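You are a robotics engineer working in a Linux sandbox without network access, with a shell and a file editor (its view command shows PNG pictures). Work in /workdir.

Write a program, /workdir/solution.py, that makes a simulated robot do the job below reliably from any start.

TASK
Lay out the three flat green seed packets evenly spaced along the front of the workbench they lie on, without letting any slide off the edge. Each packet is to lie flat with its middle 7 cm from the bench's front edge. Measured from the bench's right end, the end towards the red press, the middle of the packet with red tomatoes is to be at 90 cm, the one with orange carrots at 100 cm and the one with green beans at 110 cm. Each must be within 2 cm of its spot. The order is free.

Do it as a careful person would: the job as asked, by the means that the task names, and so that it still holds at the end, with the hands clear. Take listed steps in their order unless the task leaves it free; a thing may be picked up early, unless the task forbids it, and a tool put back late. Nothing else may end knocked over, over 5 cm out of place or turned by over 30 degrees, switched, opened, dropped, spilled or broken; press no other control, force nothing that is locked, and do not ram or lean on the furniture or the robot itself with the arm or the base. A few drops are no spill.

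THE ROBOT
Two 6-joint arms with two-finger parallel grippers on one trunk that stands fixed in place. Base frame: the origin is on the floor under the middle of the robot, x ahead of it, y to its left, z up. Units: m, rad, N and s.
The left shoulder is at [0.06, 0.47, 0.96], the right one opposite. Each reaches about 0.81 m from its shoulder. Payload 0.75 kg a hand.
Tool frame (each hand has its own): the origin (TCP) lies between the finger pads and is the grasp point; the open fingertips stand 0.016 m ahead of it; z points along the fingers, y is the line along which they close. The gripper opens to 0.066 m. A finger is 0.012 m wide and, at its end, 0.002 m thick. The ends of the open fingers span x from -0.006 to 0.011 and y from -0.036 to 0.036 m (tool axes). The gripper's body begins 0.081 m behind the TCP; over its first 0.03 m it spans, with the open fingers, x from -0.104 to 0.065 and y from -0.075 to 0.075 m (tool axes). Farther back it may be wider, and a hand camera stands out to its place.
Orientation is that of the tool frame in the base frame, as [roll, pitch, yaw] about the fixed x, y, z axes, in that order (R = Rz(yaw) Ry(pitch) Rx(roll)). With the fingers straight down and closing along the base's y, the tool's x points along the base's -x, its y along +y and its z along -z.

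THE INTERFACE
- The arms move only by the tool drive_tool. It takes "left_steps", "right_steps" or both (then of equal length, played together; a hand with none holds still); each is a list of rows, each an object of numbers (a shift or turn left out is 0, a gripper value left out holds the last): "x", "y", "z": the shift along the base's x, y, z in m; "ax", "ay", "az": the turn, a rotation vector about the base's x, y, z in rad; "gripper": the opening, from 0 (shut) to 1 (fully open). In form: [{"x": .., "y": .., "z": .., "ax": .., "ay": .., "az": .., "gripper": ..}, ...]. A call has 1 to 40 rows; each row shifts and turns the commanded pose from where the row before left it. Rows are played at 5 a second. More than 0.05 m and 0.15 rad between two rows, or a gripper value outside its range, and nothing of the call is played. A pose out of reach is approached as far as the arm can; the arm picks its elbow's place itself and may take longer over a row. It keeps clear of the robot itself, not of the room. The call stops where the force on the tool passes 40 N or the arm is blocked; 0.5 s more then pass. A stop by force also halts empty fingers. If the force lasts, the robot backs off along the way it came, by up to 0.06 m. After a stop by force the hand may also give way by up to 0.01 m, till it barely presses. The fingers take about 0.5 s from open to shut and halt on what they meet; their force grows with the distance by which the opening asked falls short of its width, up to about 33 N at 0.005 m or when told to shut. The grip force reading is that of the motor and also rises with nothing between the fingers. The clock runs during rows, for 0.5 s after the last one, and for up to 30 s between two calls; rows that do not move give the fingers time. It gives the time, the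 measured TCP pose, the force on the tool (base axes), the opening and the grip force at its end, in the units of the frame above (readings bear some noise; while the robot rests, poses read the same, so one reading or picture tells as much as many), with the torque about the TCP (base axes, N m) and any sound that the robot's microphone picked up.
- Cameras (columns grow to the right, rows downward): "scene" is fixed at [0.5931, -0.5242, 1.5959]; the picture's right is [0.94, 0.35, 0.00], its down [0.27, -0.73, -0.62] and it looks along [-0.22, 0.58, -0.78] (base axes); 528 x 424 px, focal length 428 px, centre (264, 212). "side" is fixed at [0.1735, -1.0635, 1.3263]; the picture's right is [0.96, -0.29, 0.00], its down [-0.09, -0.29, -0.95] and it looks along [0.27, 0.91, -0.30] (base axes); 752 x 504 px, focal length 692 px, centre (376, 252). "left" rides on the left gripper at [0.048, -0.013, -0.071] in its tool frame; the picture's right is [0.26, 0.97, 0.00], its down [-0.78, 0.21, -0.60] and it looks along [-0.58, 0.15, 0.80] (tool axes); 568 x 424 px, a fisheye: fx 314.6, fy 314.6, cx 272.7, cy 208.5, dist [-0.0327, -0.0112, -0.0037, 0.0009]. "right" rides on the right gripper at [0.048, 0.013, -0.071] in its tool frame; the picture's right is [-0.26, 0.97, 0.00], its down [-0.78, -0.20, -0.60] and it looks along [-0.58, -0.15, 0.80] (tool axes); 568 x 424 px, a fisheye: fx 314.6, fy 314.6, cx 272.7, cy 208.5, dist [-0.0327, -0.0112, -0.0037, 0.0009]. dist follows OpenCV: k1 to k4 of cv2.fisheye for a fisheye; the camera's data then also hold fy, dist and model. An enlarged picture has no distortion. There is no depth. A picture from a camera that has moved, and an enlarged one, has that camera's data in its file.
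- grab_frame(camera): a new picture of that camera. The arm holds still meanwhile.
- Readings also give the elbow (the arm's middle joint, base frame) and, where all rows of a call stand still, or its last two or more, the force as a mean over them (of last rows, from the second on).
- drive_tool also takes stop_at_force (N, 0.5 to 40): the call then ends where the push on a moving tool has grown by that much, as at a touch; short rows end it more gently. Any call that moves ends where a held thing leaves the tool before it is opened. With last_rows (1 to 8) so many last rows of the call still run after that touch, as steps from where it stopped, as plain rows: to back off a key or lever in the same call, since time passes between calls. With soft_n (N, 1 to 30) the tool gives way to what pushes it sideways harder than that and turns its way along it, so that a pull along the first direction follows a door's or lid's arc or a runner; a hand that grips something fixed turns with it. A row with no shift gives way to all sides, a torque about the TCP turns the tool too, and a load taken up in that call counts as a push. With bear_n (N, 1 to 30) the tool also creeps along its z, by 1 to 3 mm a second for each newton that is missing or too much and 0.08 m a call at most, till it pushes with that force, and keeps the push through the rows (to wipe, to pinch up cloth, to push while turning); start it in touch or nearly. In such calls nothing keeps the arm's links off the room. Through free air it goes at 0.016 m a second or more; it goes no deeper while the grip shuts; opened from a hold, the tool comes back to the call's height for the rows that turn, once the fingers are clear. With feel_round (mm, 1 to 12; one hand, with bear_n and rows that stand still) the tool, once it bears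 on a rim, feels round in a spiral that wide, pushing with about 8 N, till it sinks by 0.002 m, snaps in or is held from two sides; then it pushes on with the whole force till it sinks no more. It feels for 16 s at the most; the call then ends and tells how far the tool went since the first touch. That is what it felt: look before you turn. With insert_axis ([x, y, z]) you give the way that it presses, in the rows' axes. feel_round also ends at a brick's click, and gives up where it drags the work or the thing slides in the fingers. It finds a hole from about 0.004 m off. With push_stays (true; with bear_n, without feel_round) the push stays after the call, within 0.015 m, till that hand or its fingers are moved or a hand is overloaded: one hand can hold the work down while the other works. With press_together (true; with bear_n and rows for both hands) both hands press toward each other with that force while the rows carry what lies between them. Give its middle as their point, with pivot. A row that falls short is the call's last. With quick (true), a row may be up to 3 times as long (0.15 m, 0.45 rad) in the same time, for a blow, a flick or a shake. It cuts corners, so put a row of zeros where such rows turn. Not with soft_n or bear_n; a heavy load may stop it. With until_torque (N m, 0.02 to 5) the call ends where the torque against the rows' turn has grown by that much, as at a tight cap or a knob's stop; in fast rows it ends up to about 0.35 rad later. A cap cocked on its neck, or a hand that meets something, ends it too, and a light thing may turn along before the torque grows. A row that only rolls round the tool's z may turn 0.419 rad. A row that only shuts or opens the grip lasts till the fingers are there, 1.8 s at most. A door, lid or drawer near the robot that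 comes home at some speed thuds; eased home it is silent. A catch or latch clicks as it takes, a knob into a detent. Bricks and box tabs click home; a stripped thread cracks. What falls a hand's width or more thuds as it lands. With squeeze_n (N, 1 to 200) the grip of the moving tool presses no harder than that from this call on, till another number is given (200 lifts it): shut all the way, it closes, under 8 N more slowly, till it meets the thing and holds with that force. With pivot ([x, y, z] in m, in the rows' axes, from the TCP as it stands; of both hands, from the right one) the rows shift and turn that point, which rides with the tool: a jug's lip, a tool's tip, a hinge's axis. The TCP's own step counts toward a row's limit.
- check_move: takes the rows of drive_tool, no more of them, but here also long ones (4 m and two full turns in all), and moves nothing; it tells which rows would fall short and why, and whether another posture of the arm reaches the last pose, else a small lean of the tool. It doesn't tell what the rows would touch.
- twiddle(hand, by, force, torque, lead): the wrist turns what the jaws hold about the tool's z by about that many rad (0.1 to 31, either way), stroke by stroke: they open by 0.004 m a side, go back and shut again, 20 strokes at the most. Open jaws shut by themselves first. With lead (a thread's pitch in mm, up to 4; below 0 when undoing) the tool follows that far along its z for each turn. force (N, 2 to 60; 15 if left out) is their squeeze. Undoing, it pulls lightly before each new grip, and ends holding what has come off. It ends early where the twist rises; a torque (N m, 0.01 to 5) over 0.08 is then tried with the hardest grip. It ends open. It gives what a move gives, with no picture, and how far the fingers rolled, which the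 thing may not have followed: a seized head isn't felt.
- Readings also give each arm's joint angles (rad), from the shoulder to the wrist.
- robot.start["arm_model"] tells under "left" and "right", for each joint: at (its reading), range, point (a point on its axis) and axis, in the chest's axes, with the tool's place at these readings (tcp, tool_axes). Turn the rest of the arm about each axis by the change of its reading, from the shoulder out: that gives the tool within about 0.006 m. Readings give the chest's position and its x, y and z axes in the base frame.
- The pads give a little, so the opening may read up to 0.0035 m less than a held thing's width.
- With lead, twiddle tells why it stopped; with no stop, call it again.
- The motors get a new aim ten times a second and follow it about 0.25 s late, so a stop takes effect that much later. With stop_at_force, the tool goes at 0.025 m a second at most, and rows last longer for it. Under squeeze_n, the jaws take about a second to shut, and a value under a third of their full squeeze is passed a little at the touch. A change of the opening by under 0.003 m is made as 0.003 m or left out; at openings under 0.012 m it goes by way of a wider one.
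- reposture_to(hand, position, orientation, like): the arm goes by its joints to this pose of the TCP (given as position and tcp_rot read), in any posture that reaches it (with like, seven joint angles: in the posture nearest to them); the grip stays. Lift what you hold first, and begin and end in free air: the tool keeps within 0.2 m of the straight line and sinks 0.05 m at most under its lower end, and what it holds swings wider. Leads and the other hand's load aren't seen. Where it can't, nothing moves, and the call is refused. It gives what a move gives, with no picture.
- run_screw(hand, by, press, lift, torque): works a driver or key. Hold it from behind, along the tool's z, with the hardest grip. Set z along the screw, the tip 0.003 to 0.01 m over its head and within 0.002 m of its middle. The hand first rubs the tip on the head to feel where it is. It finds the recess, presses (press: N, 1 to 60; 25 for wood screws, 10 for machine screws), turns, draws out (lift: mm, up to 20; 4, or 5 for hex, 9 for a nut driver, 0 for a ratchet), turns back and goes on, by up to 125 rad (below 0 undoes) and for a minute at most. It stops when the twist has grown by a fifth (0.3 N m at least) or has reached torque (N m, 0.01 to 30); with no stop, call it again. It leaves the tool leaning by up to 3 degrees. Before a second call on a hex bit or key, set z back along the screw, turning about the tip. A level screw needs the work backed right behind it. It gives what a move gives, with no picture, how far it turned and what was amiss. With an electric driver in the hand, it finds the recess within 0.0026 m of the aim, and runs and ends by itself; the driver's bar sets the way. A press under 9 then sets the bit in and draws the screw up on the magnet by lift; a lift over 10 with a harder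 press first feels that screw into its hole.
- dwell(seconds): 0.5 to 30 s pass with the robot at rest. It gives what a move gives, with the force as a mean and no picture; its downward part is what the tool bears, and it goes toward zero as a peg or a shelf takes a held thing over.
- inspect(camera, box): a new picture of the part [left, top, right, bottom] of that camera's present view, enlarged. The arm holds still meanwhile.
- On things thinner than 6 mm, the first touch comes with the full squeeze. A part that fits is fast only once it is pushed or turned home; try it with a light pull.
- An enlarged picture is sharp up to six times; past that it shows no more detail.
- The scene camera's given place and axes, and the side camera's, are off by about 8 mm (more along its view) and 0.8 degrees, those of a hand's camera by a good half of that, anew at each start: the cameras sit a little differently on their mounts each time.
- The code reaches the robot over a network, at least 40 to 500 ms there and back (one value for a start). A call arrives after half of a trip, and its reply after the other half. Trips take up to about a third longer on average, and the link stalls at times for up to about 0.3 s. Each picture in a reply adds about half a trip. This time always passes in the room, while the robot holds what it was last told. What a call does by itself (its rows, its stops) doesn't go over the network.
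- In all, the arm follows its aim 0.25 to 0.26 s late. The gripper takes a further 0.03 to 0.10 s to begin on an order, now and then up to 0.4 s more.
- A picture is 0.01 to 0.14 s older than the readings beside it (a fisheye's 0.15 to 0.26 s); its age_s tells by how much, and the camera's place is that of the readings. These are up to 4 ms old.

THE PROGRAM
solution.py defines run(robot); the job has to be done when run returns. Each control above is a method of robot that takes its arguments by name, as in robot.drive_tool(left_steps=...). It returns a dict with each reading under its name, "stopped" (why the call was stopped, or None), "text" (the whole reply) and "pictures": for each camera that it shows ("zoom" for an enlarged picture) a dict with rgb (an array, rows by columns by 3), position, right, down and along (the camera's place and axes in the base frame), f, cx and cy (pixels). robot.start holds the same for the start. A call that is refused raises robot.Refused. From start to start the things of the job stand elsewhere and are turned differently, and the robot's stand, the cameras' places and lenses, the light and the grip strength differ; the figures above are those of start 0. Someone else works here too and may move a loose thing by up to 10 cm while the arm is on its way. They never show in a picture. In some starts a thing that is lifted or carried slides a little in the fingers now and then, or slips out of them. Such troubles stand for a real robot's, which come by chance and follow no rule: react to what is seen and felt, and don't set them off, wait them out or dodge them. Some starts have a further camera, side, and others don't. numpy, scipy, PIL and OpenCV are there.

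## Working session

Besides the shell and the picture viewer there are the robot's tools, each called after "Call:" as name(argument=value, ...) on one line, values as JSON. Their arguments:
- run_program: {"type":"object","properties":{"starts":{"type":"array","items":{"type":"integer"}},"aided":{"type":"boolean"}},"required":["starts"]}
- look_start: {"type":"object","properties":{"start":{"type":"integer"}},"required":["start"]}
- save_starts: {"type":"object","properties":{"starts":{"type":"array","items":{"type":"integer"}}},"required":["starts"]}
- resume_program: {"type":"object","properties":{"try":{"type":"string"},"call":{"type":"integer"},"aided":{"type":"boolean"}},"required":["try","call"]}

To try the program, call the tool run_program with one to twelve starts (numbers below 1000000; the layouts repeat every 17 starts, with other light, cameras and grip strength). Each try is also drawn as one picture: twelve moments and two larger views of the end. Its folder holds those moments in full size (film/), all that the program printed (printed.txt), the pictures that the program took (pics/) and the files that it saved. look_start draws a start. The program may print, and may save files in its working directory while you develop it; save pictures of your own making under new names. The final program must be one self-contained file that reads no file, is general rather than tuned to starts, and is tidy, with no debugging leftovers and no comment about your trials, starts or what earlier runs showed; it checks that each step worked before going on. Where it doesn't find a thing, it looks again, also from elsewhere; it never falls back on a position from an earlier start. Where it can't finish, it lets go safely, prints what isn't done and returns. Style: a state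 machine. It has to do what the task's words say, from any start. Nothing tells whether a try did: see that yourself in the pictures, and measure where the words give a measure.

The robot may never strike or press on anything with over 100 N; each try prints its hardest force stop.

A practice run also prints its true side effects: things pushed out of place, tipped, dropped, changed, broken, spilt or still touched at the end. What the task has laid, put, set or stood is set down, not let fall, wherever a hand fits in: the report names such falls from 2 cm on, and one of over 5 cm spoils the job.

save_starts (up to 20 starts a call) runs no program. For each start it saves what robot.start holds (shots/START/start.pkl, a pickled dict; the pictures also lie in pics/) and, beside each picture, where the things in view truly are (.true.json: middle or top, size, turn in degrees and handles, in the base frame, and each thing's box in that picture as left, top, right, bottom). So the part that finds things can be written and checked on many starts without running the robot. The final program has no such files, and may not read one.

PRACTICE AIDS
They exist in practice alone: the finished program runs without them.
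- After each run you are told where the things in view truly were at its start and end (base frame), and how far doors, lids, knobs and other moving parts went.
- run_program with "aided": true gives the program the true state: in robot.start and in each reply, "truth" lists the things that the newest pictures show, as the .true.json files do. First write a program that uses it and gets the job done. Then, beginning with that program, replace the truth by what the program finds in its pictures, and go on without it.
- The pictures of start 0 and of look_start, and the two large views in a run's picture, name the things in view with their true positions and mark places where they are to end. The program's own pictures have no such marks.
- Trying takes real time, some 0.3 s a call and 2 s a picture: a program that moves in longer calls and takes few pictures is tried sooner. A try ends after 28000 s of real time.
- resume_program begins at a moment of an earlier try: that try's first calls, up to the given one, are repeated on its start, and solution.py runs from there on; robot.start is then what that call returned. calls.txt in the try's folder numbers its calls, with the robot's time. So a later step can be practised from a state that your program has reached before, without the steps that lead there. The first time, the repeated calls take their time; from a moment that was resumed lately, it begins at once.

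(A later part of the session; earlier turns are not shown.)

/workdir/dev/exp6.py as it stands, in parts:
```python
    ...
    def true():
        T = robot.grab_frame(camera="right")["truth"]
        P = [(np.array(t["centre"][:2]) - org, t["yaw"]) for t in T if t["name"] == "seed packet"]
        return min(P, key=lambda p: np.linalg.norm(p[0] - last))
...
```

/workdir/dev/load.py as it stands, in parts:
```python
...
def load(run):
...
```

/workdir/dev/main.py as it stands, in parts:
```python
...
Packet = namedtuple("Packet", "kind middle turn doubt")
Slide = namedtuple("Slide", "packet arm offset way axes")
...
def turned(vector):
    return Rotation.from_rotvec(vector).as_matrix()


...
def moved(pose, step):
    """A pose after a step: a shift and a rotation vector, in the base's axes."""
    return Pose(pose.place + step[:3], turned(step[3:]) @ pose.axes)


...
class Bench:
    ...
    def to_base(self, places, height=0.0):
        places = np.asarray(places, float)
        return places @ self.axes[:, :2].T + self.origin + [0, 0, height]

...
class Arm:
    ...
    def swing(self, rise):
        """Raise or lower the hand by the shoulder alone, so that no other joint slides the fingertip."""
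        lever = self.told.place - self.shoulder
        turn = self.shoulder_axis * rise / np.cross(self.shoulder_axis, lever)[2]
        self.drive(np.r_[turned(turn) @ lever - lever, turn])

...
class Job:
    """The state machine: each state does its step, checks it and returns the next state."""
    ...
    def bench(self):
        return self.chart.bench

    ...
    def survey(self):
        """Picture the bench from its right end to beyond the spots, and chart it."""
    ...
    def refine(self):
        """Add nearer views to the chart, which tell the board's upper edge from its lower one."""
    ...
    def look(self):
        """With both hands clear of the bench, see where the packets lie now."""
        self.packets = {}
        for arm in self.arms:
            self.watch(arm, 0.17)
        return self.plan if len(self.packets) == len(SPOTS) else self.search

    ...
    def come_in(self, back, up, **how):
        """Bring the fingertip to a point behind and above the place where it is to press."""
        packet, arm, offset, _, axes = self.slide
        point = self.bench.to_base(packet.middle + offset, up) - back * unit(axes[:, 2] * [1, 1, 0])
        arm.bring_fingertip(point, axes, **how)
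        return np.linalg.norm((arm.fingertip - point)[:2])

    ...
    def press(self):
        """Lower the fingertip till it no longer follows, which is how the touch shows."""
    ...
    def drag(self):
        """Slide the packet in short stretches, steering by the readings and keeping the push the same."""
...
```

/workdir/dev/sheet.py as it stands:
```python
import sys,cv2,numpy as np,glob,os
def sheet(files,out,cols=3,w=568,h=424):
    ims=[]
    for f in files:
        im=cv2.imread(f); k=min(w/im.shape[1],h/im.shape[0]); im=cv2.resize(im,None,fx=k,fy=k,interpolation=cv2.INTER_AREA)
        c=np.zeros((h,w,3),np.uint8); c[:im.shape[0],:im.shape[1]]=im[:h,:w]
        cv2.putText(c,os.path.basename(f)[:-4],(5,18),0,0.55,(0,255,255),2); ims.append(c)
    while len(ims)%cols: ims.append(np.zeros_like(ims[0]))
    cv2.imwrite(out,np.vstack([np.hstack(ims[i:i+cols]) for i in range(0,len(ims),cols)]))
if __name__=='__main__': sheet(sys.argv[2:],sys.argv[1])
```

```bash
cd /workdir && sed -n 330,760p dev/main.py
```

```text
    """The bench with its origin on the end that at least two of the rightmost views agree on."""
    ends = {}
    for view in sorted(views, key=lambda view: view.read.place[1])[:4]:
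        rays = find_end(view, bench)
        if len(rays):
            ends[view] = rays, bench.from_base(on_level(view.pose, rays, bench.origin[2]))[:, 1].mean()
    for _, end in sorted(ends.values(), key=lambda found: found[1]):
        agreeing = {view: rays for view, (rays, other) in ends.items() if abs(other - end) < 0.012}
        if len(agreeing) > 1:
            for view, rays in agreeing.items():
                view.end = rays
            return Bench(bench.to_base([0, end]), bench.yaw, bench.thickness)
    raise Trouble("the bench's right end is not found")


class Chart:
    """The bench as worked out from a row of views that overlap, beginning from a rough guess."""

    def __init__(self, views, guess):
        for view in views:
            view.front = find_front(view, guess, (-0.2, 0.2))
        if sum(len(view.front) > 0 for view in views) < len(views) / 2:
            raise Trouble("the bench's front edge is not found")
        bench = adjust(views, [], guess, robust=False)
        for search in ((0.012, 0.08), (0.006, 0.015)):
            ties = all_ties(itertools.combinations([Grain(view, bench) for view in views], 2), search)
            for view in views:
                view.front = find_front(view, bench, (-0.1, 0.05))
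            bench = adjust(views, ties, adjust(views, ties, bench, robust=False))
        row = sorted(views, key=lambda view: view.read.place[1])
        for count in range(1, len(row)):
            if not any((t.a in row[:count]) != (t.b in row[:count]) for t in ties):
                raise Trouble("the views of the bench do not join up")
        self.bench = adjust(views, ties, settle_on_end(views, bench))
        self.grains = [Grain(view, self.bench) for view in views]

    def locate(self, view):
        """Refine a later view's error by the front edge and by the grain of the charted views."""
        view.front = find_front(view, self.bench, (-0.1, 0.05))
        ties = all_ties(itertools.product([Grain(view, self.bench)], self.grains), (0.008, 0.015))
        begin = view.error

        def misses(error):
            return np.r_[picture_misses({view: moved(view.read, error)}, ties, self.bench, robust=True),
                         (error - begin) / (2 * POSE_DOUBT)]

        view.error = least_squares(misses, begin, x_scale=POSE_DOUBT).x


# The packets

def greenness(rgb):
    red, green, blue = np.moveaxis(rgb, -1, 0)
    return np.clip((green - np.maximum(red, blue) - 4) / (green + 25) * 7, 0, 1)


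def field_kernel(turn, pixel):
    """Weights that reward green round the rim of a field and none just outside it."""
    half = int(0.065 / pixel)
    places = (np.stack(np.indices((2 * half + 1,) * 2), -1) - half) * pixel @ turned_flat(turn)
    outside = (np.abs(places) - FIELD_HALF).max(-1)
    rim, halo = (outside < 0) & (outside > -0.007), (outside > 0.001) & (outside < 0.005)
    return (rim / rim.sum() - halo / halo.sum()).astype(np.float32)


class Field:
    """The place where a view may show a packet's green field."""

    def __init__(self, view, bench, middle, turn):
        self.view, self.bench, self.middle, self.turn = view, bench, middle, turn

    def colours(self, places):
        """The colours at a grid of places in the field's own axes."""
        places = self.middle + places @ turned_flat(self.turn).T
        return self.view.sample(self.bench.to_base(places, PACKET_THICKNESS))[0]

    def fit(self):
        """Move onto the four sides of the green; gives the share of each side that is found there."""
        along = np.linspace(-0.85, 0.85, 18)
        normals = np.repeat([[1, 0], [-1, 0], [0, 1], [0, -1]], len(along), axis=0)
        spots = (normals + np.abs(normals[:, ::-1]) * np.tile(along, 4)[:, None]) * FIELD_HALF
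        levers = normals[:, 1] * spots[:, 0] - normals[:, 0] * spots[:, 1]
        model = np.column_stack([normals, levers, np.abs(normals)])
        for span in (0.010, 0.005, 0.004):
            steps = np.linspace(-span, span, 41)
            rgb = self.colours(spots[:, None] + normals[:, None] * steps[:, None])
            drop = np.maximum(-np.diff(greenness(rgb), axis=1), 0) * (rgb[:, 1:].max(-1) > 70)
            found = drop.sum(1) > 0.4
            misses = (drop * (steps[1:] + steps[:-1]) / 2).sum(1) / (drop.sum(1) + 1e-9)
            weights = found.astype(float)
            for _ in range(6):
                fix = np.linalg.lstsq(np.vstack([model * weights[:, None], np.diag([0, 0, 0, 0.5, 0.5])]),
                                      np.r_[misses * weights, np.zeros(5)], rcond=None)[0]
                left = np.abs(misses - model @ fix)
                weights = found / (1 + (left / 0.001) ** 2)
            self.middle, self.turn = self.middle + turned_flat(self.turn) @ fix[:2], self.turn + fix[2]
        return (found & (left < 0.0015)).reshape(4, -1).mean(1)

    def turn_to_label(self):
        """Turn by right angles till x points to the side with lettering on white; tells if that side stands out."""
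        band = np.stack(np.meshgrid(np.linspace(0.044, 0.056, 7), np.linspace(-0.028, 0.028, 57), indexing="ij"), -1)
        scores = []
        for quarter in range(4):
            blue = cv2.GaussianBlur(self.colours(band @ turned_flat(quarter * np.pi / 2).T)[..., 2], (0, 0), 0.7)
            scores.append(np.percentile(np.abs(np.diff(blue, axis=1)), 65))
        self.turn += np.argmax(scores) * np.pi / 2
        self.scores = scores
        return max(scores) > 1.5 * sorted(scores)[-2] + 1.5

    def kind(self):
        """Which vegetable the field shows, by its hues."""
        grid = np.stack(np.meshgrid(*np.linspace(-0.8, 0.8, 25) * FIELD_HALF[:, None]), -1)
        hue, saturation, value = np.moveaxis(cv2.cvtColor(self.colours(grid) / 255, cv2.COLOR_RGB2HSV), -1, 0)
        hue = (hue[(saturation > 0.25) & (value > 0.15)] + 60) % 360 - 60
        warm = hue[hue < 55]
        if len(warm) <= 0.15 * len(hue):
            return "beans"
        return "tomatoes" if np.median(warm) < 14 else "carrots"


def find_packets(view, bench):
    """The packets that a view shows well, in the bench's axes."""
    top = TopView(view, bench, (-0.10, 0.36), 0.002, 0.5)
    green, turns = greenness(top.rgb), np.radians(np.arange(-40, 50, 10))
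    scores = [cv2.filter2D(green, -1, field_kernel(turn, top.pixel)) for turn in turns]
    best, best_turn = np.max(scores, 0), turns[np.argmax(scores, 0)]
    packets = []
    while best.max() > 0.35:
        row, column = np.unravel_index(best.argmax(), best.shape)
        cv2.circle(best, (int(column), int(row)), round(0.06 / top.pixel), 0, -1)
        field = Field(view, bench, top.places(np.array([row, column])), best_turn[row, column])
        shares = field.fit()
        if shares.min() > 0.4 and field.turn_to_label():
            middle = field.middle - turned_flat(field.turn) @ FIELD_MIDDLE
            doubt = np.linalg.norm(np.r_[middle, 0] - top.eye) ** 2 / top.eye[2] / shares.mean()
            packets.append(Packet(field.kind(), middle, field.turn, doubt))
    return packets


def outline(packet, middle):
    corners = np.array([[1, 1], [-1, 1], [-1, -1], [1, -1]]) * PACKET_HALF
    return (middle + corners @ turned_flat(packet.turn).T).astype(np.float32)


def miss(packet):
    return np.linalg.norm(packet.middle - SPOTS[packet.kind])


def ways_to_spot(packet):
    """Two ways for a packet's middle, each with a slanting and a straight leg; the first keeps to the front."""
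    spot = SPOTS[packet.kind]
    across, along = spot - packet.middle
    slant = np.array([across, np.clip(along, -abs(across), abs(across))])
    return [np.array([packet.middle, bend, spot]) for bend in (packet.middle + slant, spot - slant)]


def overlap(packet, way, others):
    """The area of the other packets that a packet would sweep over along a way."""
    area = 0.0
    for begin, end in zip(way, way[1:]):
        swept = cv2.convexHull(np.vstack([outline(packet, begin), outline(packet, end)]))
        area += sum(cv2.intersectConvexConvex(swept, outline(other, other.middle))[0] for other in others)
    return area


def touch_offset(packet, side):
    """Where to press, from the packet's middle: towards the bench's front, yet over the board,
    and near the corner on the given side if the packet lies far back."""
    depth = packet.middle[0]
    wish = np.array([np.interp(depth, [0.0, 0.06, 0.11, 0.14], [0.03, -0.03, -0.03, -0.05]),
                     np.interp(depth, [0.13, 0.16], [0.0, 0.022 * side])])
    room = PACKET_HALF - 0.013
    return turned_flat(packet.turn) @ np.clip(wish @ turned_flat(packet.turn), -room, room)


# The arms

class Arm:
    """One arm: its readings, the pose that it was last told, and its estimated flaws."""

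    def __init__(self, robot, hand):
        self.robot, self.hand = robot, hand
        self.side = 1 if hand == "left" else -1
        self.model = robot.start["arm_model"][hand]
        self.hand_length = np.linalg.norm(np.subtract(self.model["tcp"], self.model["point"][5]))
        self.flaws = np.zeros(len(FLAW_DOUBT))
        self.take_readings(robot.start)
        self.told = self.read
        camera = camera_pose(robot.start["pictures"][hand])
        self.mount = Pose((camera.place - self.read.place) @ self.read.axes, self.read.axes.T @ camera.axes)

    def take_readings(self, reply):
        self.read = Pose(np.array(reply[f"{self.hand}_position"]),
                         Rotation.from_euler("xyz", reply[f"{self.hand}_tcp_rot"]).as_matrix())
        link = Pose(np.array(reply["chest position"]), np.array(reply["chest axes"]).T)
        changes = np.subtract(reply[f"{self.hand}_joint angles"], self.model["at"])
        self.joints = []
        for point, axis, change in zip(self.model["point"], self.model["axis"], changes):
            point, axis = link.place + link.axes @ point, link.axes @ axis
            self.joints.append((point, axis))
            link = Pose(point + turned(axis * change) @ (link.place - point), turned(axis * change) @ link.axes)
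        self.shoulder, self.shoulder_axis = self.joints[1]

    def flaw_effects(self, pose, on_camera=False):
        """The step that a unit of each flaw gives to a pose that rides on the hand."""
        hinges = self.joints + [(self.shoulder, axis) for axis in np.eye(3)]
        turns = np.array([np.r_[np.cross(axis, pose.place - point), axis] for point, axis in hinges]).T
        return np.hstack([turns, np.eye(6, 3), block_diag(pose.axes, pose.axes) * on_camera])

    @property
    def error(self):
        return self.flaw_effects(self.read) @ self.flaws

    @property
    def fingertip(self):
        place, axes = moved(self.read, self.error)
        return place + axes @ FINGERTIP

    @property
    def held_up(self):
        """How far the hand stays above the pose that it was told."""
        return self.read.place[2] - self.told.place[2]

    def drive(self, step, pace=0.04, grip=None, rest=1):
        """Shift and turn the told pose by a step, in rows no longer than `pace`, and come to rest."""
        count = int(max(np.linalg.norm(step[:3]) / pace, np.linalg.norm(step[3:]) / 0.12)) + 1
        row = dict(zip(("x", "y", "z", "ax", "ay", "az"), map(float, step / count)))
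        if grip is not None:
            row["gripper"] = grip
        rows = [row] * count + [{"x": 0.0}] * rest
        for first in range(0, len(rows), 40):
            reply = self.robot.drive_tool(**{f"{self.hand}_steps": rows[first:first + 40]})
            self.take_readings(reply)
            if reply["stopped"]:
                self.told = self.read
                raise Trouble(f"the {self.hand} arm was stopped: {reply['stopped']}")
        self.told = moved(self.told, step)
        if np.linalg.norm(self.told.place - self.read.place) > 0.06:
            self.told = self.read
            raise Trouble(f"the {self.hand} arm fell short of its aim")

    def shift(self, vector, pace):
        self.drive(np.r_[vector, np.zeros(3)], pace)

    def swing(self, rise):
        """Raise or lower the hand by the shoulder alone, so that no other joint slides the fingertip."""
        lever = self.told.place - self.shoulder
        turn = self.shoulder_axis * rise / np.cross(self.shoulder_axis, lever)[2]
        self.drive(np.r_[turned(turn) @ lever - lever, turn])

    def bring(self, goal, **how):
        self.drive(step_between(self.told, moved(goal, -self.error)), **how)

    def bring_fingertip(self, point, axes, **how):
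        self.bring(Pose(point - axes @ FINGERTIP, axes), grip=SHUT, **how)

    def bring_camera(self, goal, grip):
        axes = goal.axes @ self.mount.axes.T
        self.bring(Pose(goal.place - axes @ self.mount.place, axes), grip=grip, rest=3)

    def view(self):
        return View(self, self.robot.grab_frame(camera=self.hand)["pictures"][self.hand])

    def pressing_axes(self, points, depth):
        """The tool's axes for sliding through points: leaning so far that the hand stays behind the
        fingertip, and a little across the arm, so that the wrist is never straight."""
        x, y, _ = (points - self.shoulder).T
        heading = -self.side * (np.arctan2(-self.side * y, x).min() - 0.25)
        lean = np.interp(depth, [0.085, 0.12], [0.8, 0.92])
        return turned([0, 0, heading]) @ turned([0, -lean, 0]) @ np.diag([-1.0, 1.0, -1.0])

    def stretch(self, points, axes):
        """How far the wrist is from the shoulder with the fingertip at each of the points."""
        wrists = points - axes @ (FINGERTIP + [0, 0, self.hand_length])
        return np.linalg.norm((wrists - self.shoulder)[:, :2], axis=1)


def lookout(bench, along, lean, back=0.22, up=0.28):
    """A camera pose in front of the bench, leaning so far that the fingers hide little of its front strip."""
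    axes = np.array([[0, 1, 0], [np.cos(lean), 0, np.sin(lean)], [np.sin(lean), 0, -np.cos(lean)]]).T
    return Pose(bench.to_base([-back, along], up), bench.axes @ axes)


# The job

class Job:
    """The state machine: each state does its step, checks it and returns the next state."""

    def __init__(self, robot):
        self.robot = robot
        self.left, self.right = self.arms = Arm(robot, "left"), Arm(robot, "right")
        self.survey_shifts = [(0.0, 0.0), (0.04, -0.08), (-0.06, 0.08)]
        self.chart = self.slide = None
        self.packets = {}
        self.slides = dict.fromkeys(SPOTS, 0)
        self.troubles = 0

    def run(self):
        state = self.survey
        while state:
            try:
                state = state()
            except (Trouble, self.robot.Refused) as trouble:
                print(f"Trouble: {trouble}.")
                state = self.recover

    @property
    def bench(self):
        return self.chart.bench

    @property
    def gap(self):
        """How far the sliding fingertip is above the packets."""
        return self.bench.from_base(self.slide.arm.fingertip)[2] - PACKET_THICKNESS

    def recover(self):
        """Get the hand off the bench and begin again from a fresh look."""
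        self.troubles += 1
        if self.troubles > MOST_TROUBLES + 3:
            return self.report
        if self.slide:
            return self.lift
        if self.chart:
            return self.look
        return self.survey if self.survey_shifts else self.report

    def survey(self):
        """Picture the bench from its right end to beyond the spots, and chart it."""
        forward, sideways = self.survey_shifts.pop(0)
        guess = Bench([0.5 + forward, sideways, self.left.shoulder[2] - 0.1])
        views = []
        for arm, stops in ((self.left, (0.45,)), (self.right, (-0.05, -0.25, -0.45, -0.62, -0.78, -0.9)),
                           (self.left, (0.07, 0.25))):
            for along in stops:
                arm.bring_camera(lookout(guess, along, 1.08), OPEN)
                views.append(arm.view())
        self.chart = Chart(views, guess)
        return self.refine

    def refine(self):
        """Add nearer views to the chart, which tell the board's upper edge from its lower one."""
        views = [grain.view for grain in self.chart.grains]
        for arm, along in ((self.right, 0.2), (self.right, 0.8), (self.left, 1.2)):
            arm.bring_camera(lookout(self.bench, along, 0.98, back=0.12, up=0.22), OPEN)
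            views.append(arm.view())
        self.chart = Chart(views, self.bench)
        return self.look

    def watch(self, arm, distance):
        """Note the packets that a hand sees from this far to its side of the middle spot."""
        arm.bring_camera(lookout(self.bench, SPOTS["carrots"][1] + arm.side * distance, 1.18), SHUT)
        view = arm.view()
        self.chart.locate(view)
        for packet in find_packets(view, self.bench):
            if packet.kind not in self.packets or packet.doubt < self.packets[packet.kind].doubt:
                self.packets[packet.kind] = packet

    def look(self):
        """With both hands clear of the bench, see where the packets lie now."""
        self.packets = {}
        for arm in self.arms:
            self.watch(arm, 0.17)
        return self.plan if len(self.packets) == len(SPOTS) else self.search

    def search(self):
        """Look from other places for the packets that were not seen."""
        for distance, arm in itertools.product((0.3, 0.45, 0.08), self.arms):
            if len(self.packets) < len(SPOTS):
                self.watch(arm, distance)
                if distance < 0.17:
                    self.watch(arm, 0.17)
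        return self.plan

    def possible_slides(self, packet):
        """Each arm's slides of a packet towards its spot, as far as it reaches, with what they cost."""
        others = [other for other in self.packets.values() if other is not packet]
        corner = 1 if self.slides[packet.kind] % 4 < 2 else -1
        for arm, (rank, way) in itertools.product(self.arms, enumerate(ways_to_spot(packet))):
            offset = touch_offset(packet, arm.side * corner)
            depth = packet.middle[0] + offset[0]
            axes = arm.pressing_axes(self.bench.to_base(way + offset), depth)
            stretch = arm.stretch(self.bench.to_base(way + offset), axes)
            if depth > DEEPEST_TOUCH or stretch[:2].max() > WRIST_REACH:
                continue
            ends = np.linspace(way[1], way[2], 100)
            end = ends[arm.stretch(self.bench.to_base(ends + offset), axes) <= WRIST_REACH][-1]
            way = np.vstack([way[:2], end])
            left, swept = np.linalg.norm(end - SPOTS[packet.kind]), overlap(packet, way, others)
            if left < miss(packet) - 0.004 and swept < 0.001:
                yield (round(swept, 4), round(left, 3), rank, stretch.max()), Slide(packet, arm, offset, way, axes)

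    def plan(self):
        """Choose the best slide for a packet that is off its spot."""
        choices = []
        for kind, packet in self.packets.items():
            near_enough = AIMED_MISS if self.slides[kind] < 4 else 2 * AIMED_MISS
            if miss(packet) > near_enough and self.slides[kind] < MOST_SLIDES:
                choices += self.possible_slides(packet)
        if not choices or self.troubles >= MOST_TROUBLES:
            return self.report
        self.slide = min(choices, key=lambda choice: choice[0])[1]
        self.slides[self.slide.packet.kind] += 1
        return self.approach

    def come_in(self, back, up, **how):
        """Bring the fingertip to a point behind and above the place where it is to press."""
        packet, arm, offset, _, axes = self.slide
        point = self.bench.to_base(packet.middle + offset, up) - back * unit(axes[:, 2] * [1, 1, 0])
        arm.bring_fingertip(point, axes, **how)
        return np.linalg.norm((arm.fingertip - point)[:2])

    def approach(self):
        """Bring the shut fingers up to the packet, low down, and see that it still lies there."""
        packet, arm = self.slide[:2]
        self.come_in(back=0.10, up=0.07)
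        self.come_in(back=0.035, up=0.04, pace=0.015, rest=3)
        expected = packet.middle + turned_flat(packet.turn) @ FIELD_MIDDLE
        field = Field(arm.view(), self.bench, expected, packet.turn)
        shares = field.fit()
        self.peek = shares, field
        if shares.mean() < 0.4 or np.linalg.norm(field.middle - expected) > 0.014:
            raise Trouble(f"the packet with {packet.kind} no longer lies where it was seen")
        if self.come_in(back=0.0, up=0.022, pace=0.008) > 0.016:
            raise Trouble("the hand does not get over the packet")
        return self.press

    def press(self):
        """Lower the fingertip till it no longer follows, which is how the touch shows."""
        arm = self.slide.arm
        first_gap, first_held_up = self.gap, arm.held_up
        while self.gap > first_gap - 0.002:
```

```bash
cd /workdir && sed -n 760,830p dev/main.py; cat dev/rec.py dev/build.py dev/exp6.py; cat runs/011_start13/printed.txt; ls runs
```

```text
        while self.gap > first_gap - 0.002:
            if arm.held_up > first_held_up + 0.035:
                raise Trouble("the hand does not come down")
            arm.swing(-0.004)
        by_friction = arm.held_up
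        while arm.held_up < by_friction + PRESS_DEPTH:
            if self.gap < -0.02:
                raise Trouble("the fingertip finds nothing to press on")
            arm.swing(-0.004)
        if self.gap > 0.015:
            raise Trouble("the hand is held up above the packet")
        return self.drag

    def drag(self):
        """Slide the packet in short stretches, steering by the readings and keeping the push the same."""
        arm = self.slide.arm
        push, goal = arm.held_up, arm.fingertip
        for leg in np.diff(self.bench.to_base(self.slide.way), axis=0):
            count = int(np.ceil(np.linalg.norm(leg) / 0.05))
            for _ in range(count):
                goal = goal + leg / count
                arm.shift([*(goal - arm.fingertip)[:2], arm.held_up - push], pace=0.01)
                if np.linalg.norm((goal - arm.fingertip)[:2]) > 0.025:
                    raise Trouble("the fingertip is held back")
        for _ in range(3):
            rest = (goal - arm.fingertip)[:2]
            if np.linalg.norm(rest) > 0.002:
                arm.shift([*rest, 0.0], pace=0.005)
        return self.lift

    def lift(self):
        """Lift the fingertip off, and draw back only once it is clear."""
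        arm = self.slide.arm
        for rise in (0.045, 0.015, 0.015, 0.015):
            if self.gap < 0.015:
                arm.swing(rise)
        if self.gap < 0.015:
            raise Trouble("the fingertip does not lift")
        arm.shift([0, 0, 0.02] - 0.10 * unit(self.slide.axes[:, 2] * [1, 1, 0]), pace=0.03)
        self.slide = None
        return self.look

    def report(self):
        """Tell how each packet was last seen to lie."""
        for kind in SPOTS:
            packet = self.packets.get(kind)
            if packet is None:
                print(f"Not done: the packet with {kind} was not found.")
            else:
                verdict = "Done" if miss(packet) < ALLOWED_MISS else "Not done"
                print(f"{verdict}: the packet with {kind} is seen {miss(packet) * 1000:.0f} mm from its spot.")


def run(robot):
    Job(robot).run()


# ---- development recorder
import pickle as _pickle, time as _time
class _Rec:
    def __init__(s, r): s.r=r; s.start=r.start; s.Refused=r.Refused; s.log=[('start',{},r.start)]
    def __getattr__(s, n):
        def f(**k):
            o=getattr(s.r,n)(**k); s.log.append((n,k,o)); return o
        return f
def run(robot):
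    r=_Rec(robot); job=Job(r); out=open('trace.txt','w'); np.set_printoptions(precision=1,suppress=True,linewidth=200)
    def wrap(name):
        f=getattr(job,name)
        def g():
            t=_time.time(); n=len(r.log)
            try: return f()
            finally:
                s=f'{name} calls {n}-{len(r.log)-1} {_time.time()-t:.0f}s '
                if name in('survey','refine') and job.chart: s+=f'{job.bench.origin*1e3} yaw {job.bench.yaw:.4f} th {job.bench.thickness:.4f}'
                if name in('look','search'): s+=' '.join(f'{k} {p.middle*1e3} {np.degrees(p.turn):.0f}' for k,p in sorted(job.packets.items()))
                if name=='plan' and job.slide: s+=f'{job.slide.packet.kind} {job.slide.arm.hand} off {job.slide.offset*1e3} way {job.slide.way.ravel()*1e3}'
                if name in('approach','press','drag') and job.slide: s+=f'tip {job.bench.from_base(job.slide.arm.fingertip)*1e3} up {job.slide.arm.held_up*1e3:.0f} maxF {max(np.linalg.norm(o[job.slide.arm.hand+"_ft_force"]) for _,_,o in r.log[n-1:] if "left_position" in o) if len(r.log)>n else 0:.0f}'
                if name=='approach' and hasattr(job,'peek'):
                    sh,fl=job.peek; p=job.slide.packet; s+=f' peek {sh} {(fl.middle-turned_flat(fl.turn)@FIELD_MIDDLE-p.middle)*1e3}'
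                print(s,file=out,flush=True)
        setattr(job,name,g)
    for n in('survey','refine','look','search','plan','approach','press','drag','lift','recover','report','peer','twist'):
        if hasattr(job,n) and callable(getattr(job,n)): wrap(n)
    try: job.run()
    finally: _pickle.dump(r.log,open('log.pkl','wb'))
import sys
s=open('/workdir/dev/main.py').read()
if 'rec' in sys.argv: s+=open('/workdir/dev/rec.py').read()
open('/workdir/solution.py','w').write(s)


def run(robot):
    np.set_printoptions(precision=1, suppress=True, linewidth=200)
    job = Job(robot); job.survey(); job.refine(); job.look()
    top = [t["top"] for t in robot.start["truth"] if t["name"] == "machine bench"][0]
    org = np.array([top[0] - .07, top[1] - 1])
    arm = job.right; last = job.packets["carrots"].middle; sign = 1
    def true():
        T = robot.grab_frame(camera="right")["truth"]
        P = [(np.array(t["centre"][:2]) - org, t["yaw"]) for t in T if t["name"] == "seed packet"]
        return min(P, key=lambda p: np.linalg.norm(p[0] - last))
    for lean, dx in CASES:
        p = Packet("carrots", last, 0., 0.); off = np.array([dx, 0.]); way = np.array([last, last + [0, .03 * sign]])
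        x, y, _ = job.bench.to_base(last + off) - arm.shoulder
        axes = turned([0, 0, np.arctan2(y, x) - .25]) @ turned([0, -lean, 0]) @ np.diag([-1., 1, -1])
        job.slide = Slide(p, arm, off, way, axes)
        job.come_in(.05, .05); job.come_in(.02, .035); job.come_in(0, .022, pace=.008)
        job.press(); g = job.gap; h = arm.held_up; z = moved(arm.read, arm.error).axes[:, 2]
        job.drag()
        while job.gap < .015: arm.swing(.03)
        new, yaw = true()
        print(f"lean {lean} ({np.arccos(-z[2]):.2f}) dx {dx} gap {g*1e3:.1f} up {h*1e3:.0f} moved {(new-last)*sign*1e3} yaw {yaw}")
        last = new; sign = -sign


CASES = [(.6, 0.), (.7, 0.), (.8, 0.), (.9, 0.), (.6, -.043), (.7, -.043), (.75, -.043), (.8, -.043), (.9, -.043)]
lean 0.6 (0.58) dx 0.0 gap 5.4 up 9 moved [-0.1 32.1] yaw -90.0
lean 0.7 (0.69) dx 0.0 gap 5.0 up 17 moved [-3. 39.] yaw -91.0
lean 0.8 (0.79) dx 0.0 gap 5.4 up 13 moved [ 1. 33.] yaw -91.0
lean 0.9 (0.88) dx 0.0 gap 5.4 up 9 moved [-0. -0.] yaw -91.0
lean 0.6 (0.58) dx -0.043 gap 5.3 up 9 moved [-2. 33.] yaw -91.0
lean 0.7 (0.68) dx -0.043 gap 5.2 up 9 moved [-1. 33.] yaw -91.0
lean 0.75 (0.73) dx -0.043 gap 5.1 up 13 moved [-1. 35.] yaw -91.0
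lean 0.8 (0.78) dx -0.043 gap 5.5 up 9 moved [-2. 34.] yaw -92.0
lean 0.9 (0.88) dx -0.043 gap 5.4 up 14 moved [0. 0.] yaw -92.0
002_start1
003_start0
004_start0
005_start0
005_start2
005_start3
006_start1
006_start10
006_start13
006_start4
006_start5
006_start6
006_start7
006_start9
007_start0
008_start0
009_start1
009_start10
009_start13
009_start5
010_start13
011_start13
```

```bash
cd /workdir && cat dev/kin.py dev/offline.py && python3 - <<'E'
import pickle,glob,json,numpy as np
s=pickle.load(open('shots/0/start.pkl','rb'))
for h in('left','right'):
    m=s['arm_model'][h]
    print(h,{k:np.round(v,3).tolist() for k,v in m.items()})
for i in range(17):
    f=glob.glob(f'shots/{i}/pics/*scene.true.json')
    if not f: continue
    T=json.load(open(f[0]))
    T=T if isinstance(T,list) else T.get('things',T)
    top=[t['top'] for t in T if t['name']=='machine bench']
    if not top: print(i,'no bench');continue
    top=top[0];org=np.array([top[0]-.07,top[1]-1])
    print(i,np.round(org,3),[np.round(np.array(t['centre'][:2])-org,3).tolist() for t in T if t['name']=='seed packet'])
E
```

```text
import numpy as np
from scipy.spatial.transform import Rotation as Rot
class Kin:
    J=[0,1,3,4,5,6]
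    def __init__(s,start,h):
        m=start['arm_model'][h]; C=np.array(start['chest position'])
        s.at=np.array(m['at'])[s.J]; s.pt=np.array(m['point'])[s.J]+C
        a=np.array(m['axis'])[s.J]; s.ax=a/np.linalg.norm(a,axis=1,keepdims=True)
        s.rng=np.array(m['range'])[s.J]; s.tcp=np.array(m['tcp'])+C
        u,_,v=np.linalg.svd(np.array(m['tool_axes']).T); s.R=u@v
    def fk(s,q):
        R=np.eye(3); t=np.zeros(3); P=[];A=[]
        for p,a,d in zip(s.pt,s.ax,q-s.at):
            P.append(R@p+t); A.append(R@a)
            r=Rot.from_rotvec(a*d).as_matrix(); t=R@(p-r@p)+t; R=R@r
        x=R@s.tcp+t; P=np.array(P);A=np.array(A)
        s.P=P
        return x,R@s.R,np.vstack([np.cross(A,x-P).T,A.T])
    def ik(s,p,R,q):
        q=np.array(q,float)
        for _ in range(100):
            x,Q,J=s.fk(q); e=np.r_[p-x,0.2*Rot.from_matrix(R@Q.T).as_rotvec()]
            if np.linalg.norm(e)<1e-6: break
            J=J*np.array([1,1,1,.2,.2,.2])[:,None]
            d=np.linalg.solve(J.T@J+1e-4*np.eye(6),J.T@e)
            q=np.clip(q+d*min(1,.3/np.abs(d).max()),s.rng[:,0],s.rng[:,1])
        return q,np.linalg.norm(e)
import sys,pickle,glob,time,os; sys.path.insert(0,'/workdir/dev')
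from main import *
import main
np.set_printoptions(precision=1,suppress=True,linewidth=200)
class Fake:
    def __init__(s,start): s.start=start
def views_of(run):
    L=pickle.load(open(f'/workdir/runs/{run}/log.pkl','rb')); r=Fake(L[0][2]); arms={h:Arm(r,h) for h in('left','right')}; V=[]
    for i,(n,k,o) in enumerate(L[1:],1):
        if 'left_position' in o:
            for a in arms.values(): a.take_readings(o)
        for h,p in o.get('pictures',{}).items():
            if h in arms: v=View(arms[h],p); v.call=i; V.append(v)
    return V,L
def truth(T):
    top=[t['top'] for t in T if t['name']=='machine bench'][0]
    org=np.array([top[0]-.07,top[1]-1,top[2]])
    P=sorted([np.array(t['centre'])[:2]-org[:2] for t in T if t['name']=='seed packet'],key=lambda p:p[1])
    return org,dict(zip(('tomatoes','carrots','beans'),P))
if __name__=='__main__':
  for run in sys.argv[1:]:
    run=os.path.basename(run); V,L=views_of(run); org,P=truth(L[0][2]['truth']); t=time.time()
    far=[v for v in V if v.read.place[2]>1.11]
    try:
        c=Chart(far,Bench([.5,0,.86]))
        for v in V:
            if v not in far: v.error=v.effects@v.arm.flaws
        c=Chart(V,c.bench); far=V
    except Trouble as e: print(run,e); continue
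    print(run,(c.bench.origin-org)*1e3,round(time.time()-t,1))
    for v in V:
        if v not in far: v.error=v.effects@v.arm.flaws; e=v.error; c.locate(v)
        out=[f'{p.kind[0]}{(p.middle-P[p.kind])*1e3} {np.degrees(p.turn):.0f} d{p.doubt:.1f}' for p in find_packets(v,c.bench)]
        if out: print('   ',v.call,*out,sep='  ')Traceback (most recent call last):
  File "<stdin>", line 5, in <module>
    return _wrapfunc(a, 'round', decimals=decimals, out=out)
    return _wrapit(obj, method, *args, **kwds)
    result = getattr(arr, method)(*args, **kwds)
numpy._core._exceptions._UFuncOutputCastingError: Cannot cast ufunc 'multiply' output from dtype('float64') to dtype('bool') with casting rule 'same_kind'
```

```bash
cd /workdir && python3 - <<'E'
import pickle,glob,json,numpy as np
s=pickle.load(open('shots/0/start.pkl','rb'))
m=s['arm_model']['right']
for k in ('range','at','point','axis','tcp'): print(k,np.round(m[k],3).tolist())
for i in range(17):
    f=glob.glob(f'shots/{i}/pics/*scene.true.json')
    if not f: continue
    T=json.load(open(f[0]))
    T=T if isinstance(T,list) else T.get('things',T)
    top=[t['top'] for t in T if t['name']=='machine bench']
    if not top: print(i,'no bench');continue
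    top=top[0];org=np.array([top[0]-.07,top[1]-1])
    print(i,np.round(org,3),[np.round(np.array(t['centre'][:2])-org,3).tolist() for t in T if t['name']=='seed packet'])
E
ls runs/011_start13/pics | head -50
```

```text
range [[-3.054, 3.054], [-1.815, 1.222], [0.0, 0.0], [0.035, 3.107], [-3.054, 3.054], [-1.833, 2.199], [-3.054, 3.054]]
at [0.893, 0.223, 0.0, 1.342, 0.001, 1.585, 0.89]
point [[0.06, -0.47, -0.048], [0.06, -0.47, 0.0], [0.06, -0.47, 0.0], [0.138, -0.373, 0.279], [0.263, -0.217, 0.281], [0.326, -0.139, 0.281], [0.325, -0.14, 0.176]]
axis [[0.0, 0.0, 1.0], [-0.779, 0.627, 0.0], [0.0, 0.0, 0.0], [-0.779, 0.627, 0.0], [0.627, 0.779, 0.006], [-0.779, 0.627, 0.0], [-0.006, -0.006, -1.0]]
tcp [0.325, -0.141, 0.082]
0 [ 0.48 -0.97] [[0.067, 0.935], [0.082, 0.731], [0.057, 1.24]]
1 [ 0.48 -0.92] [[0.064, 0.88], [0.079, 0.729], [0.108, 1.266]]
2 [ 0.48 -0.92] [[0.101, 0.911], [0.082, 0.703], [0.046, 1.257]]
3 [ 0.53 -1.02] [[0.098, 0.903], [0.053, 0.673], [0.062, 1.232]]
4 [ 0.48 -1.02] [[0.067, 0.878], [0.083, 0.637], [0.051, 1.231]]
5 [ 0.53 -0.97] [[0.059, 0.862], [0.053, 0.68], [0.055, 1.265]]
6 [ 0.48 -0.92] [[0.066, 0.909], [0.052, 0.681], [0.092, 1.265]]
7 [ 0.48 -1.02] [[0.1, 0.853], [0.074, 0.682], [0.077, 1.232]]
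8 [ 0.48 -0.92] [[0.052, 0.903], [0.072, 0.732], [0.051, 1.268]]
9 [ 0.48 -1.02] [[0.06, 0.925], [0.091, 0.758], [0.042, 1.244]]
10 [ 0.53 -1.02] [[0.066, 0.913], [0.055, 0.82], [0.059, 1.235]]
11 [ 0.48 -1.02] [[0.083, 0.921], [0.063, 0.817], [0.064, 1.265]]
12 [ 0.48 -1.02] [[0.061, 0.93], [0.09, 0.82], [0.052, 1.269]]
13 [ 0.53 -1.02] [[0.072, 0.867], [0.096, 0.67], [0.117, 1.247]]
14 [ 0.48 -0.97] [[0.105, 0.897], [0.055, 0.812], [0.07, 1.245]]
15 [ 0.48 -0.97] [[0.058, 0.928], [0.084, 0.765], [0.068, 1.266]]
16 [ 0.48 -1.02] [[0.078, 0.94], [0.062, 0.702], [0.108, 1.253]]
000_left.json
000_left.png
000_right.json
000_right.png
000_scene.json
000_scene.png
000_side.json
000_side.png
002_left.json
002_left.png
005_right.json
005_right.png
007_right.json
007_right.png
010_right.json
010_right.png
012_right.json
012_right.png
014_right.json
014_right.png
017_right.json
017_right.png
019_left.json
019_left.png
022_left.json
022_left.png
025_right.json
025_right.png
027_right.json
027_right.png
030_left.json
030_left.png
033_left.json
033_left.png
035_right.json
035_right.png
052_right.json
052_right.png
071_right.json
071_right.png
088_right.json
088_right.png
105_right.json
105_right.png
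121_right.json
121_right.png
137_right.json
137_right.png
154_right.json
154_right.png
```

```bash
cd /workdir && cat > dev/exp7.py <<'E'


def run(robot):
    global FINGERTIP
    np.set_printoptions(precision=1, suppress=True, linewidth=200)
    job = Job(robot); job.survey(); job.refine(); job.look()
    top = [t["top"] for t in robot.start["truth"] if t["name"] == "machine bench"][0]
    org = np.array([top[0] - .07, top[1] - 1])
    arm = job.right; last = job.packets["carrots"].middle; sign = 1
    def true():
        o = robot.grab_frame(camera="right"); T = o["truth"]
        P = [(np.array(t["centre"][:2]) - org, t["yaw"]) for t in T if t["name"] == "seed packet"]
        return min(P, key=lambda p: np.linalg.norm(p[0] - last))
    for lean, roll in CASES:
        p = Packet("carrots", last, 0., 0.); off = np.array([0., 0.]); way = np.array([last, last + [0, .03 * sign]])
        x, y, _ = job.bench.to_base(last + off) - arm.shoulder
        axes = turned([0, 0, np.arctan2(y, x) - .25]) @ turned([0, -lean, 0]) @ np.diag([-1., 1, -1]) @ turned([0, 0, np.radians(roll)])
        FINGERTIP = np.array([0.009 if abs(roll) < 80 else 0.0 if abs(roll) < 100 else -0.006, 0, 0.016])
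        job.slide = Slide(p, arm, off, way, axes)
        try:
            job.come_in(.08, .07); job.come_in(.02, .035); job.come_in(0, .022, pace=.008)
            job.press(); g = job.gap; h = arm.held_up; z = moved(arm.read, arm.error).axes[:, 2]
            robot.grab_frame(camera="scene")
            job.drag()
        except Trouble as t:
            print("trouble", t); g = h = 0; z = [0, 0, -1]
        while job.gap < .015: arm.swing(.03)
        job.come_in(.08, .07)
        new, yaw = true()
        print(f"roll {roll} lean {lean} ({np.arccos(-z[2]):.2f}) gap {g*1e3:.1f} up {h*1e3:.0f} moved {(new-last)*sign*1e3} yaw {yaw}")
        last = new; sign = -sign


CASES = [(.75, 30), (.85, 30), (.75, 60), (.5, 90), (.65, 90), (.75, 90), (.7, 110), (.6, 135), (.75, -90), (.75, -45)]
E
cat dev/main.py dev/exp7.py > solution.py
```

```text
(no output)
```

Call:
run_program(starts=[13], aided=true)

```text
start 13: the program ran to its end; ended at 212 s after 194 calls; force stops 0; side effects: none; picture: runs/012_start13/film.png
truly, at the start (base frame, m): seed packet middle [0.602, -0.153, 0.861], turned -90.0 degrees; machine bench top [0.6, -0.02, 0.86], turned -90.0 degrees; seed packet middle [0.626, -0.35, 0.861], turned -90.0 degrees; seed packet middle [0.647, 0.227, 0.861], turned -90.0 degrees; wire wheel shield middle [0.667, 0.15, 1.105], turned to -0.0 degrees (shut 0.0, open 80.0); disc sander power switch middle [0.772, -0.33, 0.889], turned to -9.0 degrees (shut -9.0, open 9.0)
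truly, at the end (base frame, m): seed packet middle [0.649, -0.228, 0.861], turned -91.0 degrees; machine bench top [0.6, -0.02, 0.86], turned -90.0 degrees; seed packet middle [0.626, -0.35, 0.861], turned -90.0 degrees; seed packet middle [0.647, 0.227, 0.861], turned -90.0 degrees; disc sander power switch middle [0.772, -0.33, 0.889], turned to -9.0 degrees (shut -9.0, open 9.0); wire wheel shield middle [0.667, 0.15, 1.105], turned to -0.0 degrees (shut 0.0, open 80.0); sanding disc middle [0.83, -0.24, 1.05], turned to 0.0 degrees (shut 0.0, open 360.0); angle bracket middle [0.82, 0.002, 0.883], turned 0.0 degrees; bench grinder stop button middle [0.698, 0.27, 0.91], slid to -0.0 (shut 0.0, open 0.003); wire wheel middle [0.78, 0.15, 1.01], turned to 0.0 degrees (shut 0.0, open 360.0); bench grinder start button middle [0.698, 0.33, 0.91], slid to -0.0 (shut 0.0, open 0.003); grinding wheel shield middle [0.712, 0.45, 1.159], turned to 80.0 degrees (shut 0.0, open 80.0); hand file middle [0.945, -0.5, 0.871], turned 0.0 degrees
truly, parts that move: wire wheel shield turns from 0 (shut) to 80 (open) degrees: -0 at the start, -0 to -0 on the way, -0 at the end; disc sander power switch turns from -9 (shut) to 9 (open) degrees: -9 at the start, -9 to -9 on the way, -9 at the end; nail slides from 0 (shut) to 23 (open) mm: 0 at the start, 0 to 0 on the way, 0 at the end; grinding wheel shield turns from 0 (shut) to 80 (open) degrees: 80 at the start, 80 to 80 on the way, 80 at the end; bench grinder start button slides from 0 (shut) to 3 (open) mm: -0 at the start, -0 to -0 on the way, -0 at the end; bench grinder stop button slides from 0 (shut) to 3 (open) mm: -0 at the start, -0 to -0 on the way, -0 at the end; grinding wheel turns from 0 (shut) to 360 (open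) degrees: 0 at the start, 0 to 0 on the way, 0 at the end; arbor press ram slides from 0 (shut) to 67 (open) mm: -0 at the start, -0 to -0 on the way, -0 at the end
roll 30 lean 0.75 (0.73) gap 4.0 up 12 moved [ 45.9 -67.6] yaw -90.0
roll 30 lean 0.85 (0.84) gap 6.0 up 10 moved [-0. -0.] yaw -90.0
roll 60 lean 0.75 (0.74) gap 5.8 up 14 moved [ 0. 34.] yaw -90.0
roll 90 lean 0.5 (0.48) gap 5.9 up 10 moved [-0. 35.] yaw -90.0
roll 90 lean 0.65 (0.64) gap 6.0 up 14 moved [ 1. 35.] yaw -90.0
roll 90 lean 0.75 (0.73) gap 6.2 up 10 moved [-2. 35.] yaw -90.0
roll 110 lean 0.7 (0.68) gap 5.1 up 13 moved [ 0. 36.] yaw -90.0
roll 135 lean 0.6 (0.57) gap 4.3 up 8 moved [-0. 38.] yaw -91.0
roll -90 lean 0.75 (0.57) gap 6.5 up 16 moved [-3. 35.] yaw -91.0
roll -45 lean 0.75 (0.56) gap 10.6 up 8 moved [-1. 40.] yaw -91.0
```

```bash
cd /workdir; ls runs/012_start13/pics/*.png | tail -22; P=runs/012_start13/pics; S=($(ls $P/*scene.png)); R=($(ls $P/*right.png | tail -10)); python3 dev/sheet.py /tmp/s.png ${S[5]} ${S[6]} ${S[9]} ${R[4]} ${R[5]} ${R[8]}
```

```text
runs/012_start13/pics/033_left.png
runs/012_start13/pics/035_right.png
runs/012_start13/pics/048_scene.png
runs/012_start13/pics/056_right.png
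runs/012_start13/pics/068_scene.png
runs/012_start13/pics/075_right.png
runs/012_start13/pics/088_scene.png
runs/012_start13/pics/095_right.png
runs/012_start13/pics/106_scene.png
runs/012_start13/pics/113_right.png
runs/012_start13/pics/125_scene.png
runs/012_start13/pics/131_right.png
runs/012_start13/pics/143_scene.png
runs/012_start13/pics/149_right.png
runs/012_start13/pics/162_scene.png
runs/012_start13/pics/168_right.png
runs/012_start13/pics/179_scene.png
runs/012_start13/pics/185_right.png
runs/012_start13/pics/197_scene.png
runs/012_start13/pics/203_right.png
runs/012_start13/pics/214_scene.png
runs/012_start13/pics/220_right.png
```

View /tmp/s.png

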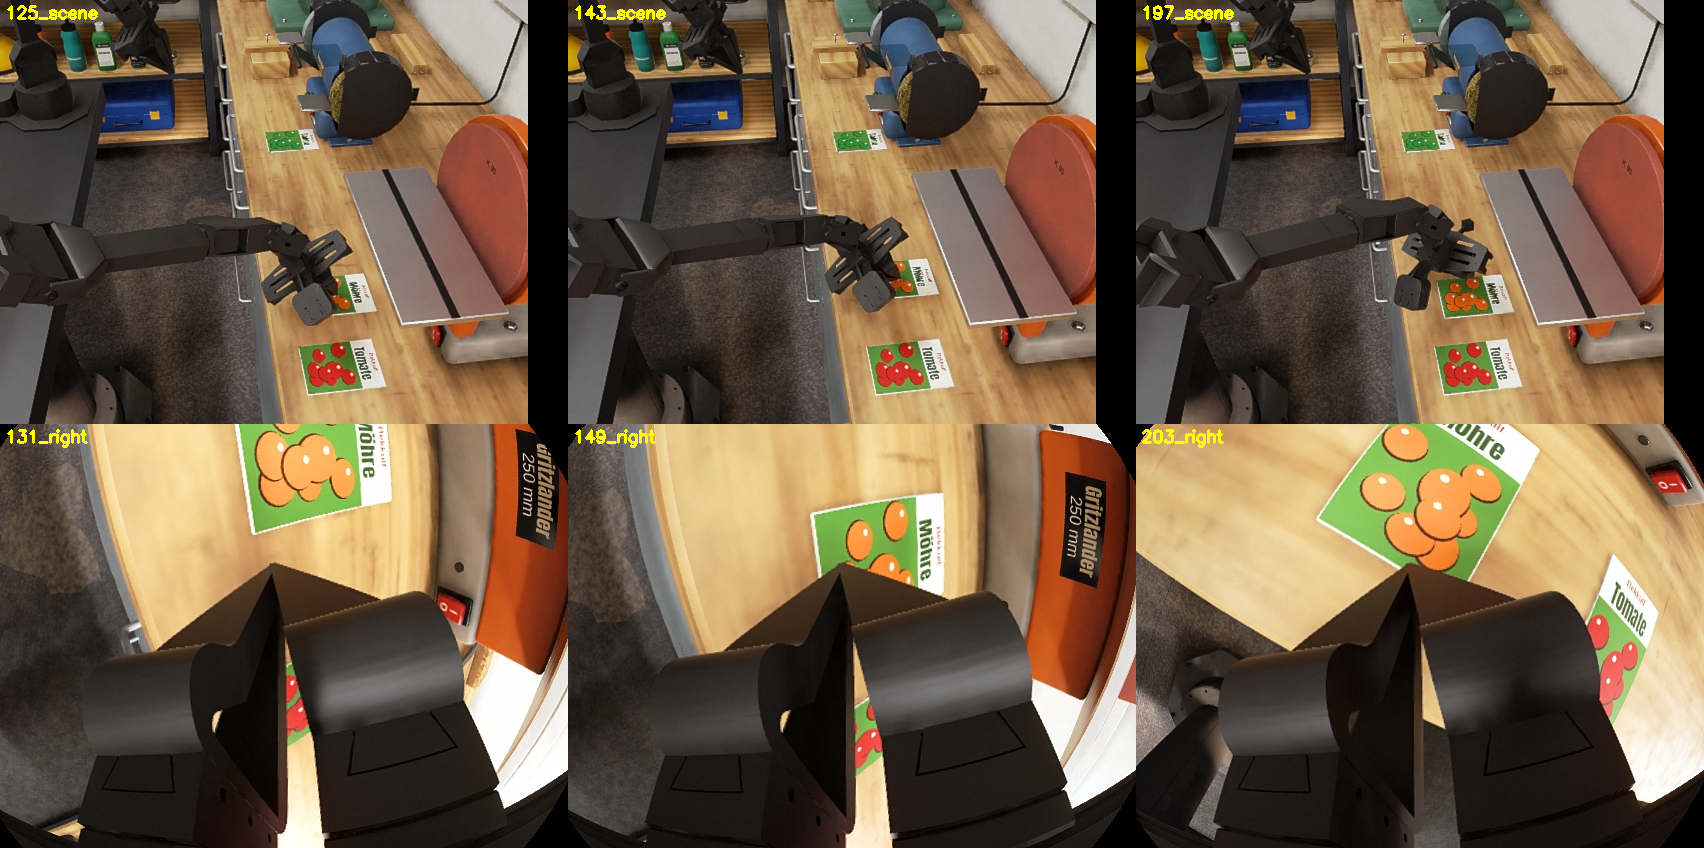

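```bash
cd /workdir && cat runs/012_start13/pics/125_scene.json | head -c 900; echo; grep -n "" runs/012_start13/calls.txt | sed -n 108,114p | cut -c1-400; python3 - <<'E'
import cv2,numpy as np
ims=[cv2.resize(cv2.imread(f'/workdir/runs/012_start13/pics/{n}_scene.png')[190:350,210:410],None,fx=4,fy=4,interpolation=cv2.INTER_CUBIC) for n in('106','143','197','214')]
ims=[np.clip((i/255.)**.6*255,0,255).astype(np.uint8) for i in ims]
cv2.imwrite('/tmp/s.png',np.vstack([np.hstack(ims[:2]),np.hstack(ims[2:])]))
E
```

```text
{"position": [0.4565, -0.723, 1.5391], "right": [0.9907, -0.1362, 0.0], "down": [-0.0937, -0.6816, -0.7257], "along": [0.0989, 0.7189, -0.688], "f": 512.4, "cx": 264.0, "cy": 212.0, "age_s": 0.048}
108:108 127.4 s drive_tool
109:109 128.4 s drive_tool
110:110 129.3 s drive_tool
111:111 130.7 s drive_tool
112:112 130.8 s grab_frame
113:113 131.8 s drive_tool
114:114 132.9 s drive_tool
```

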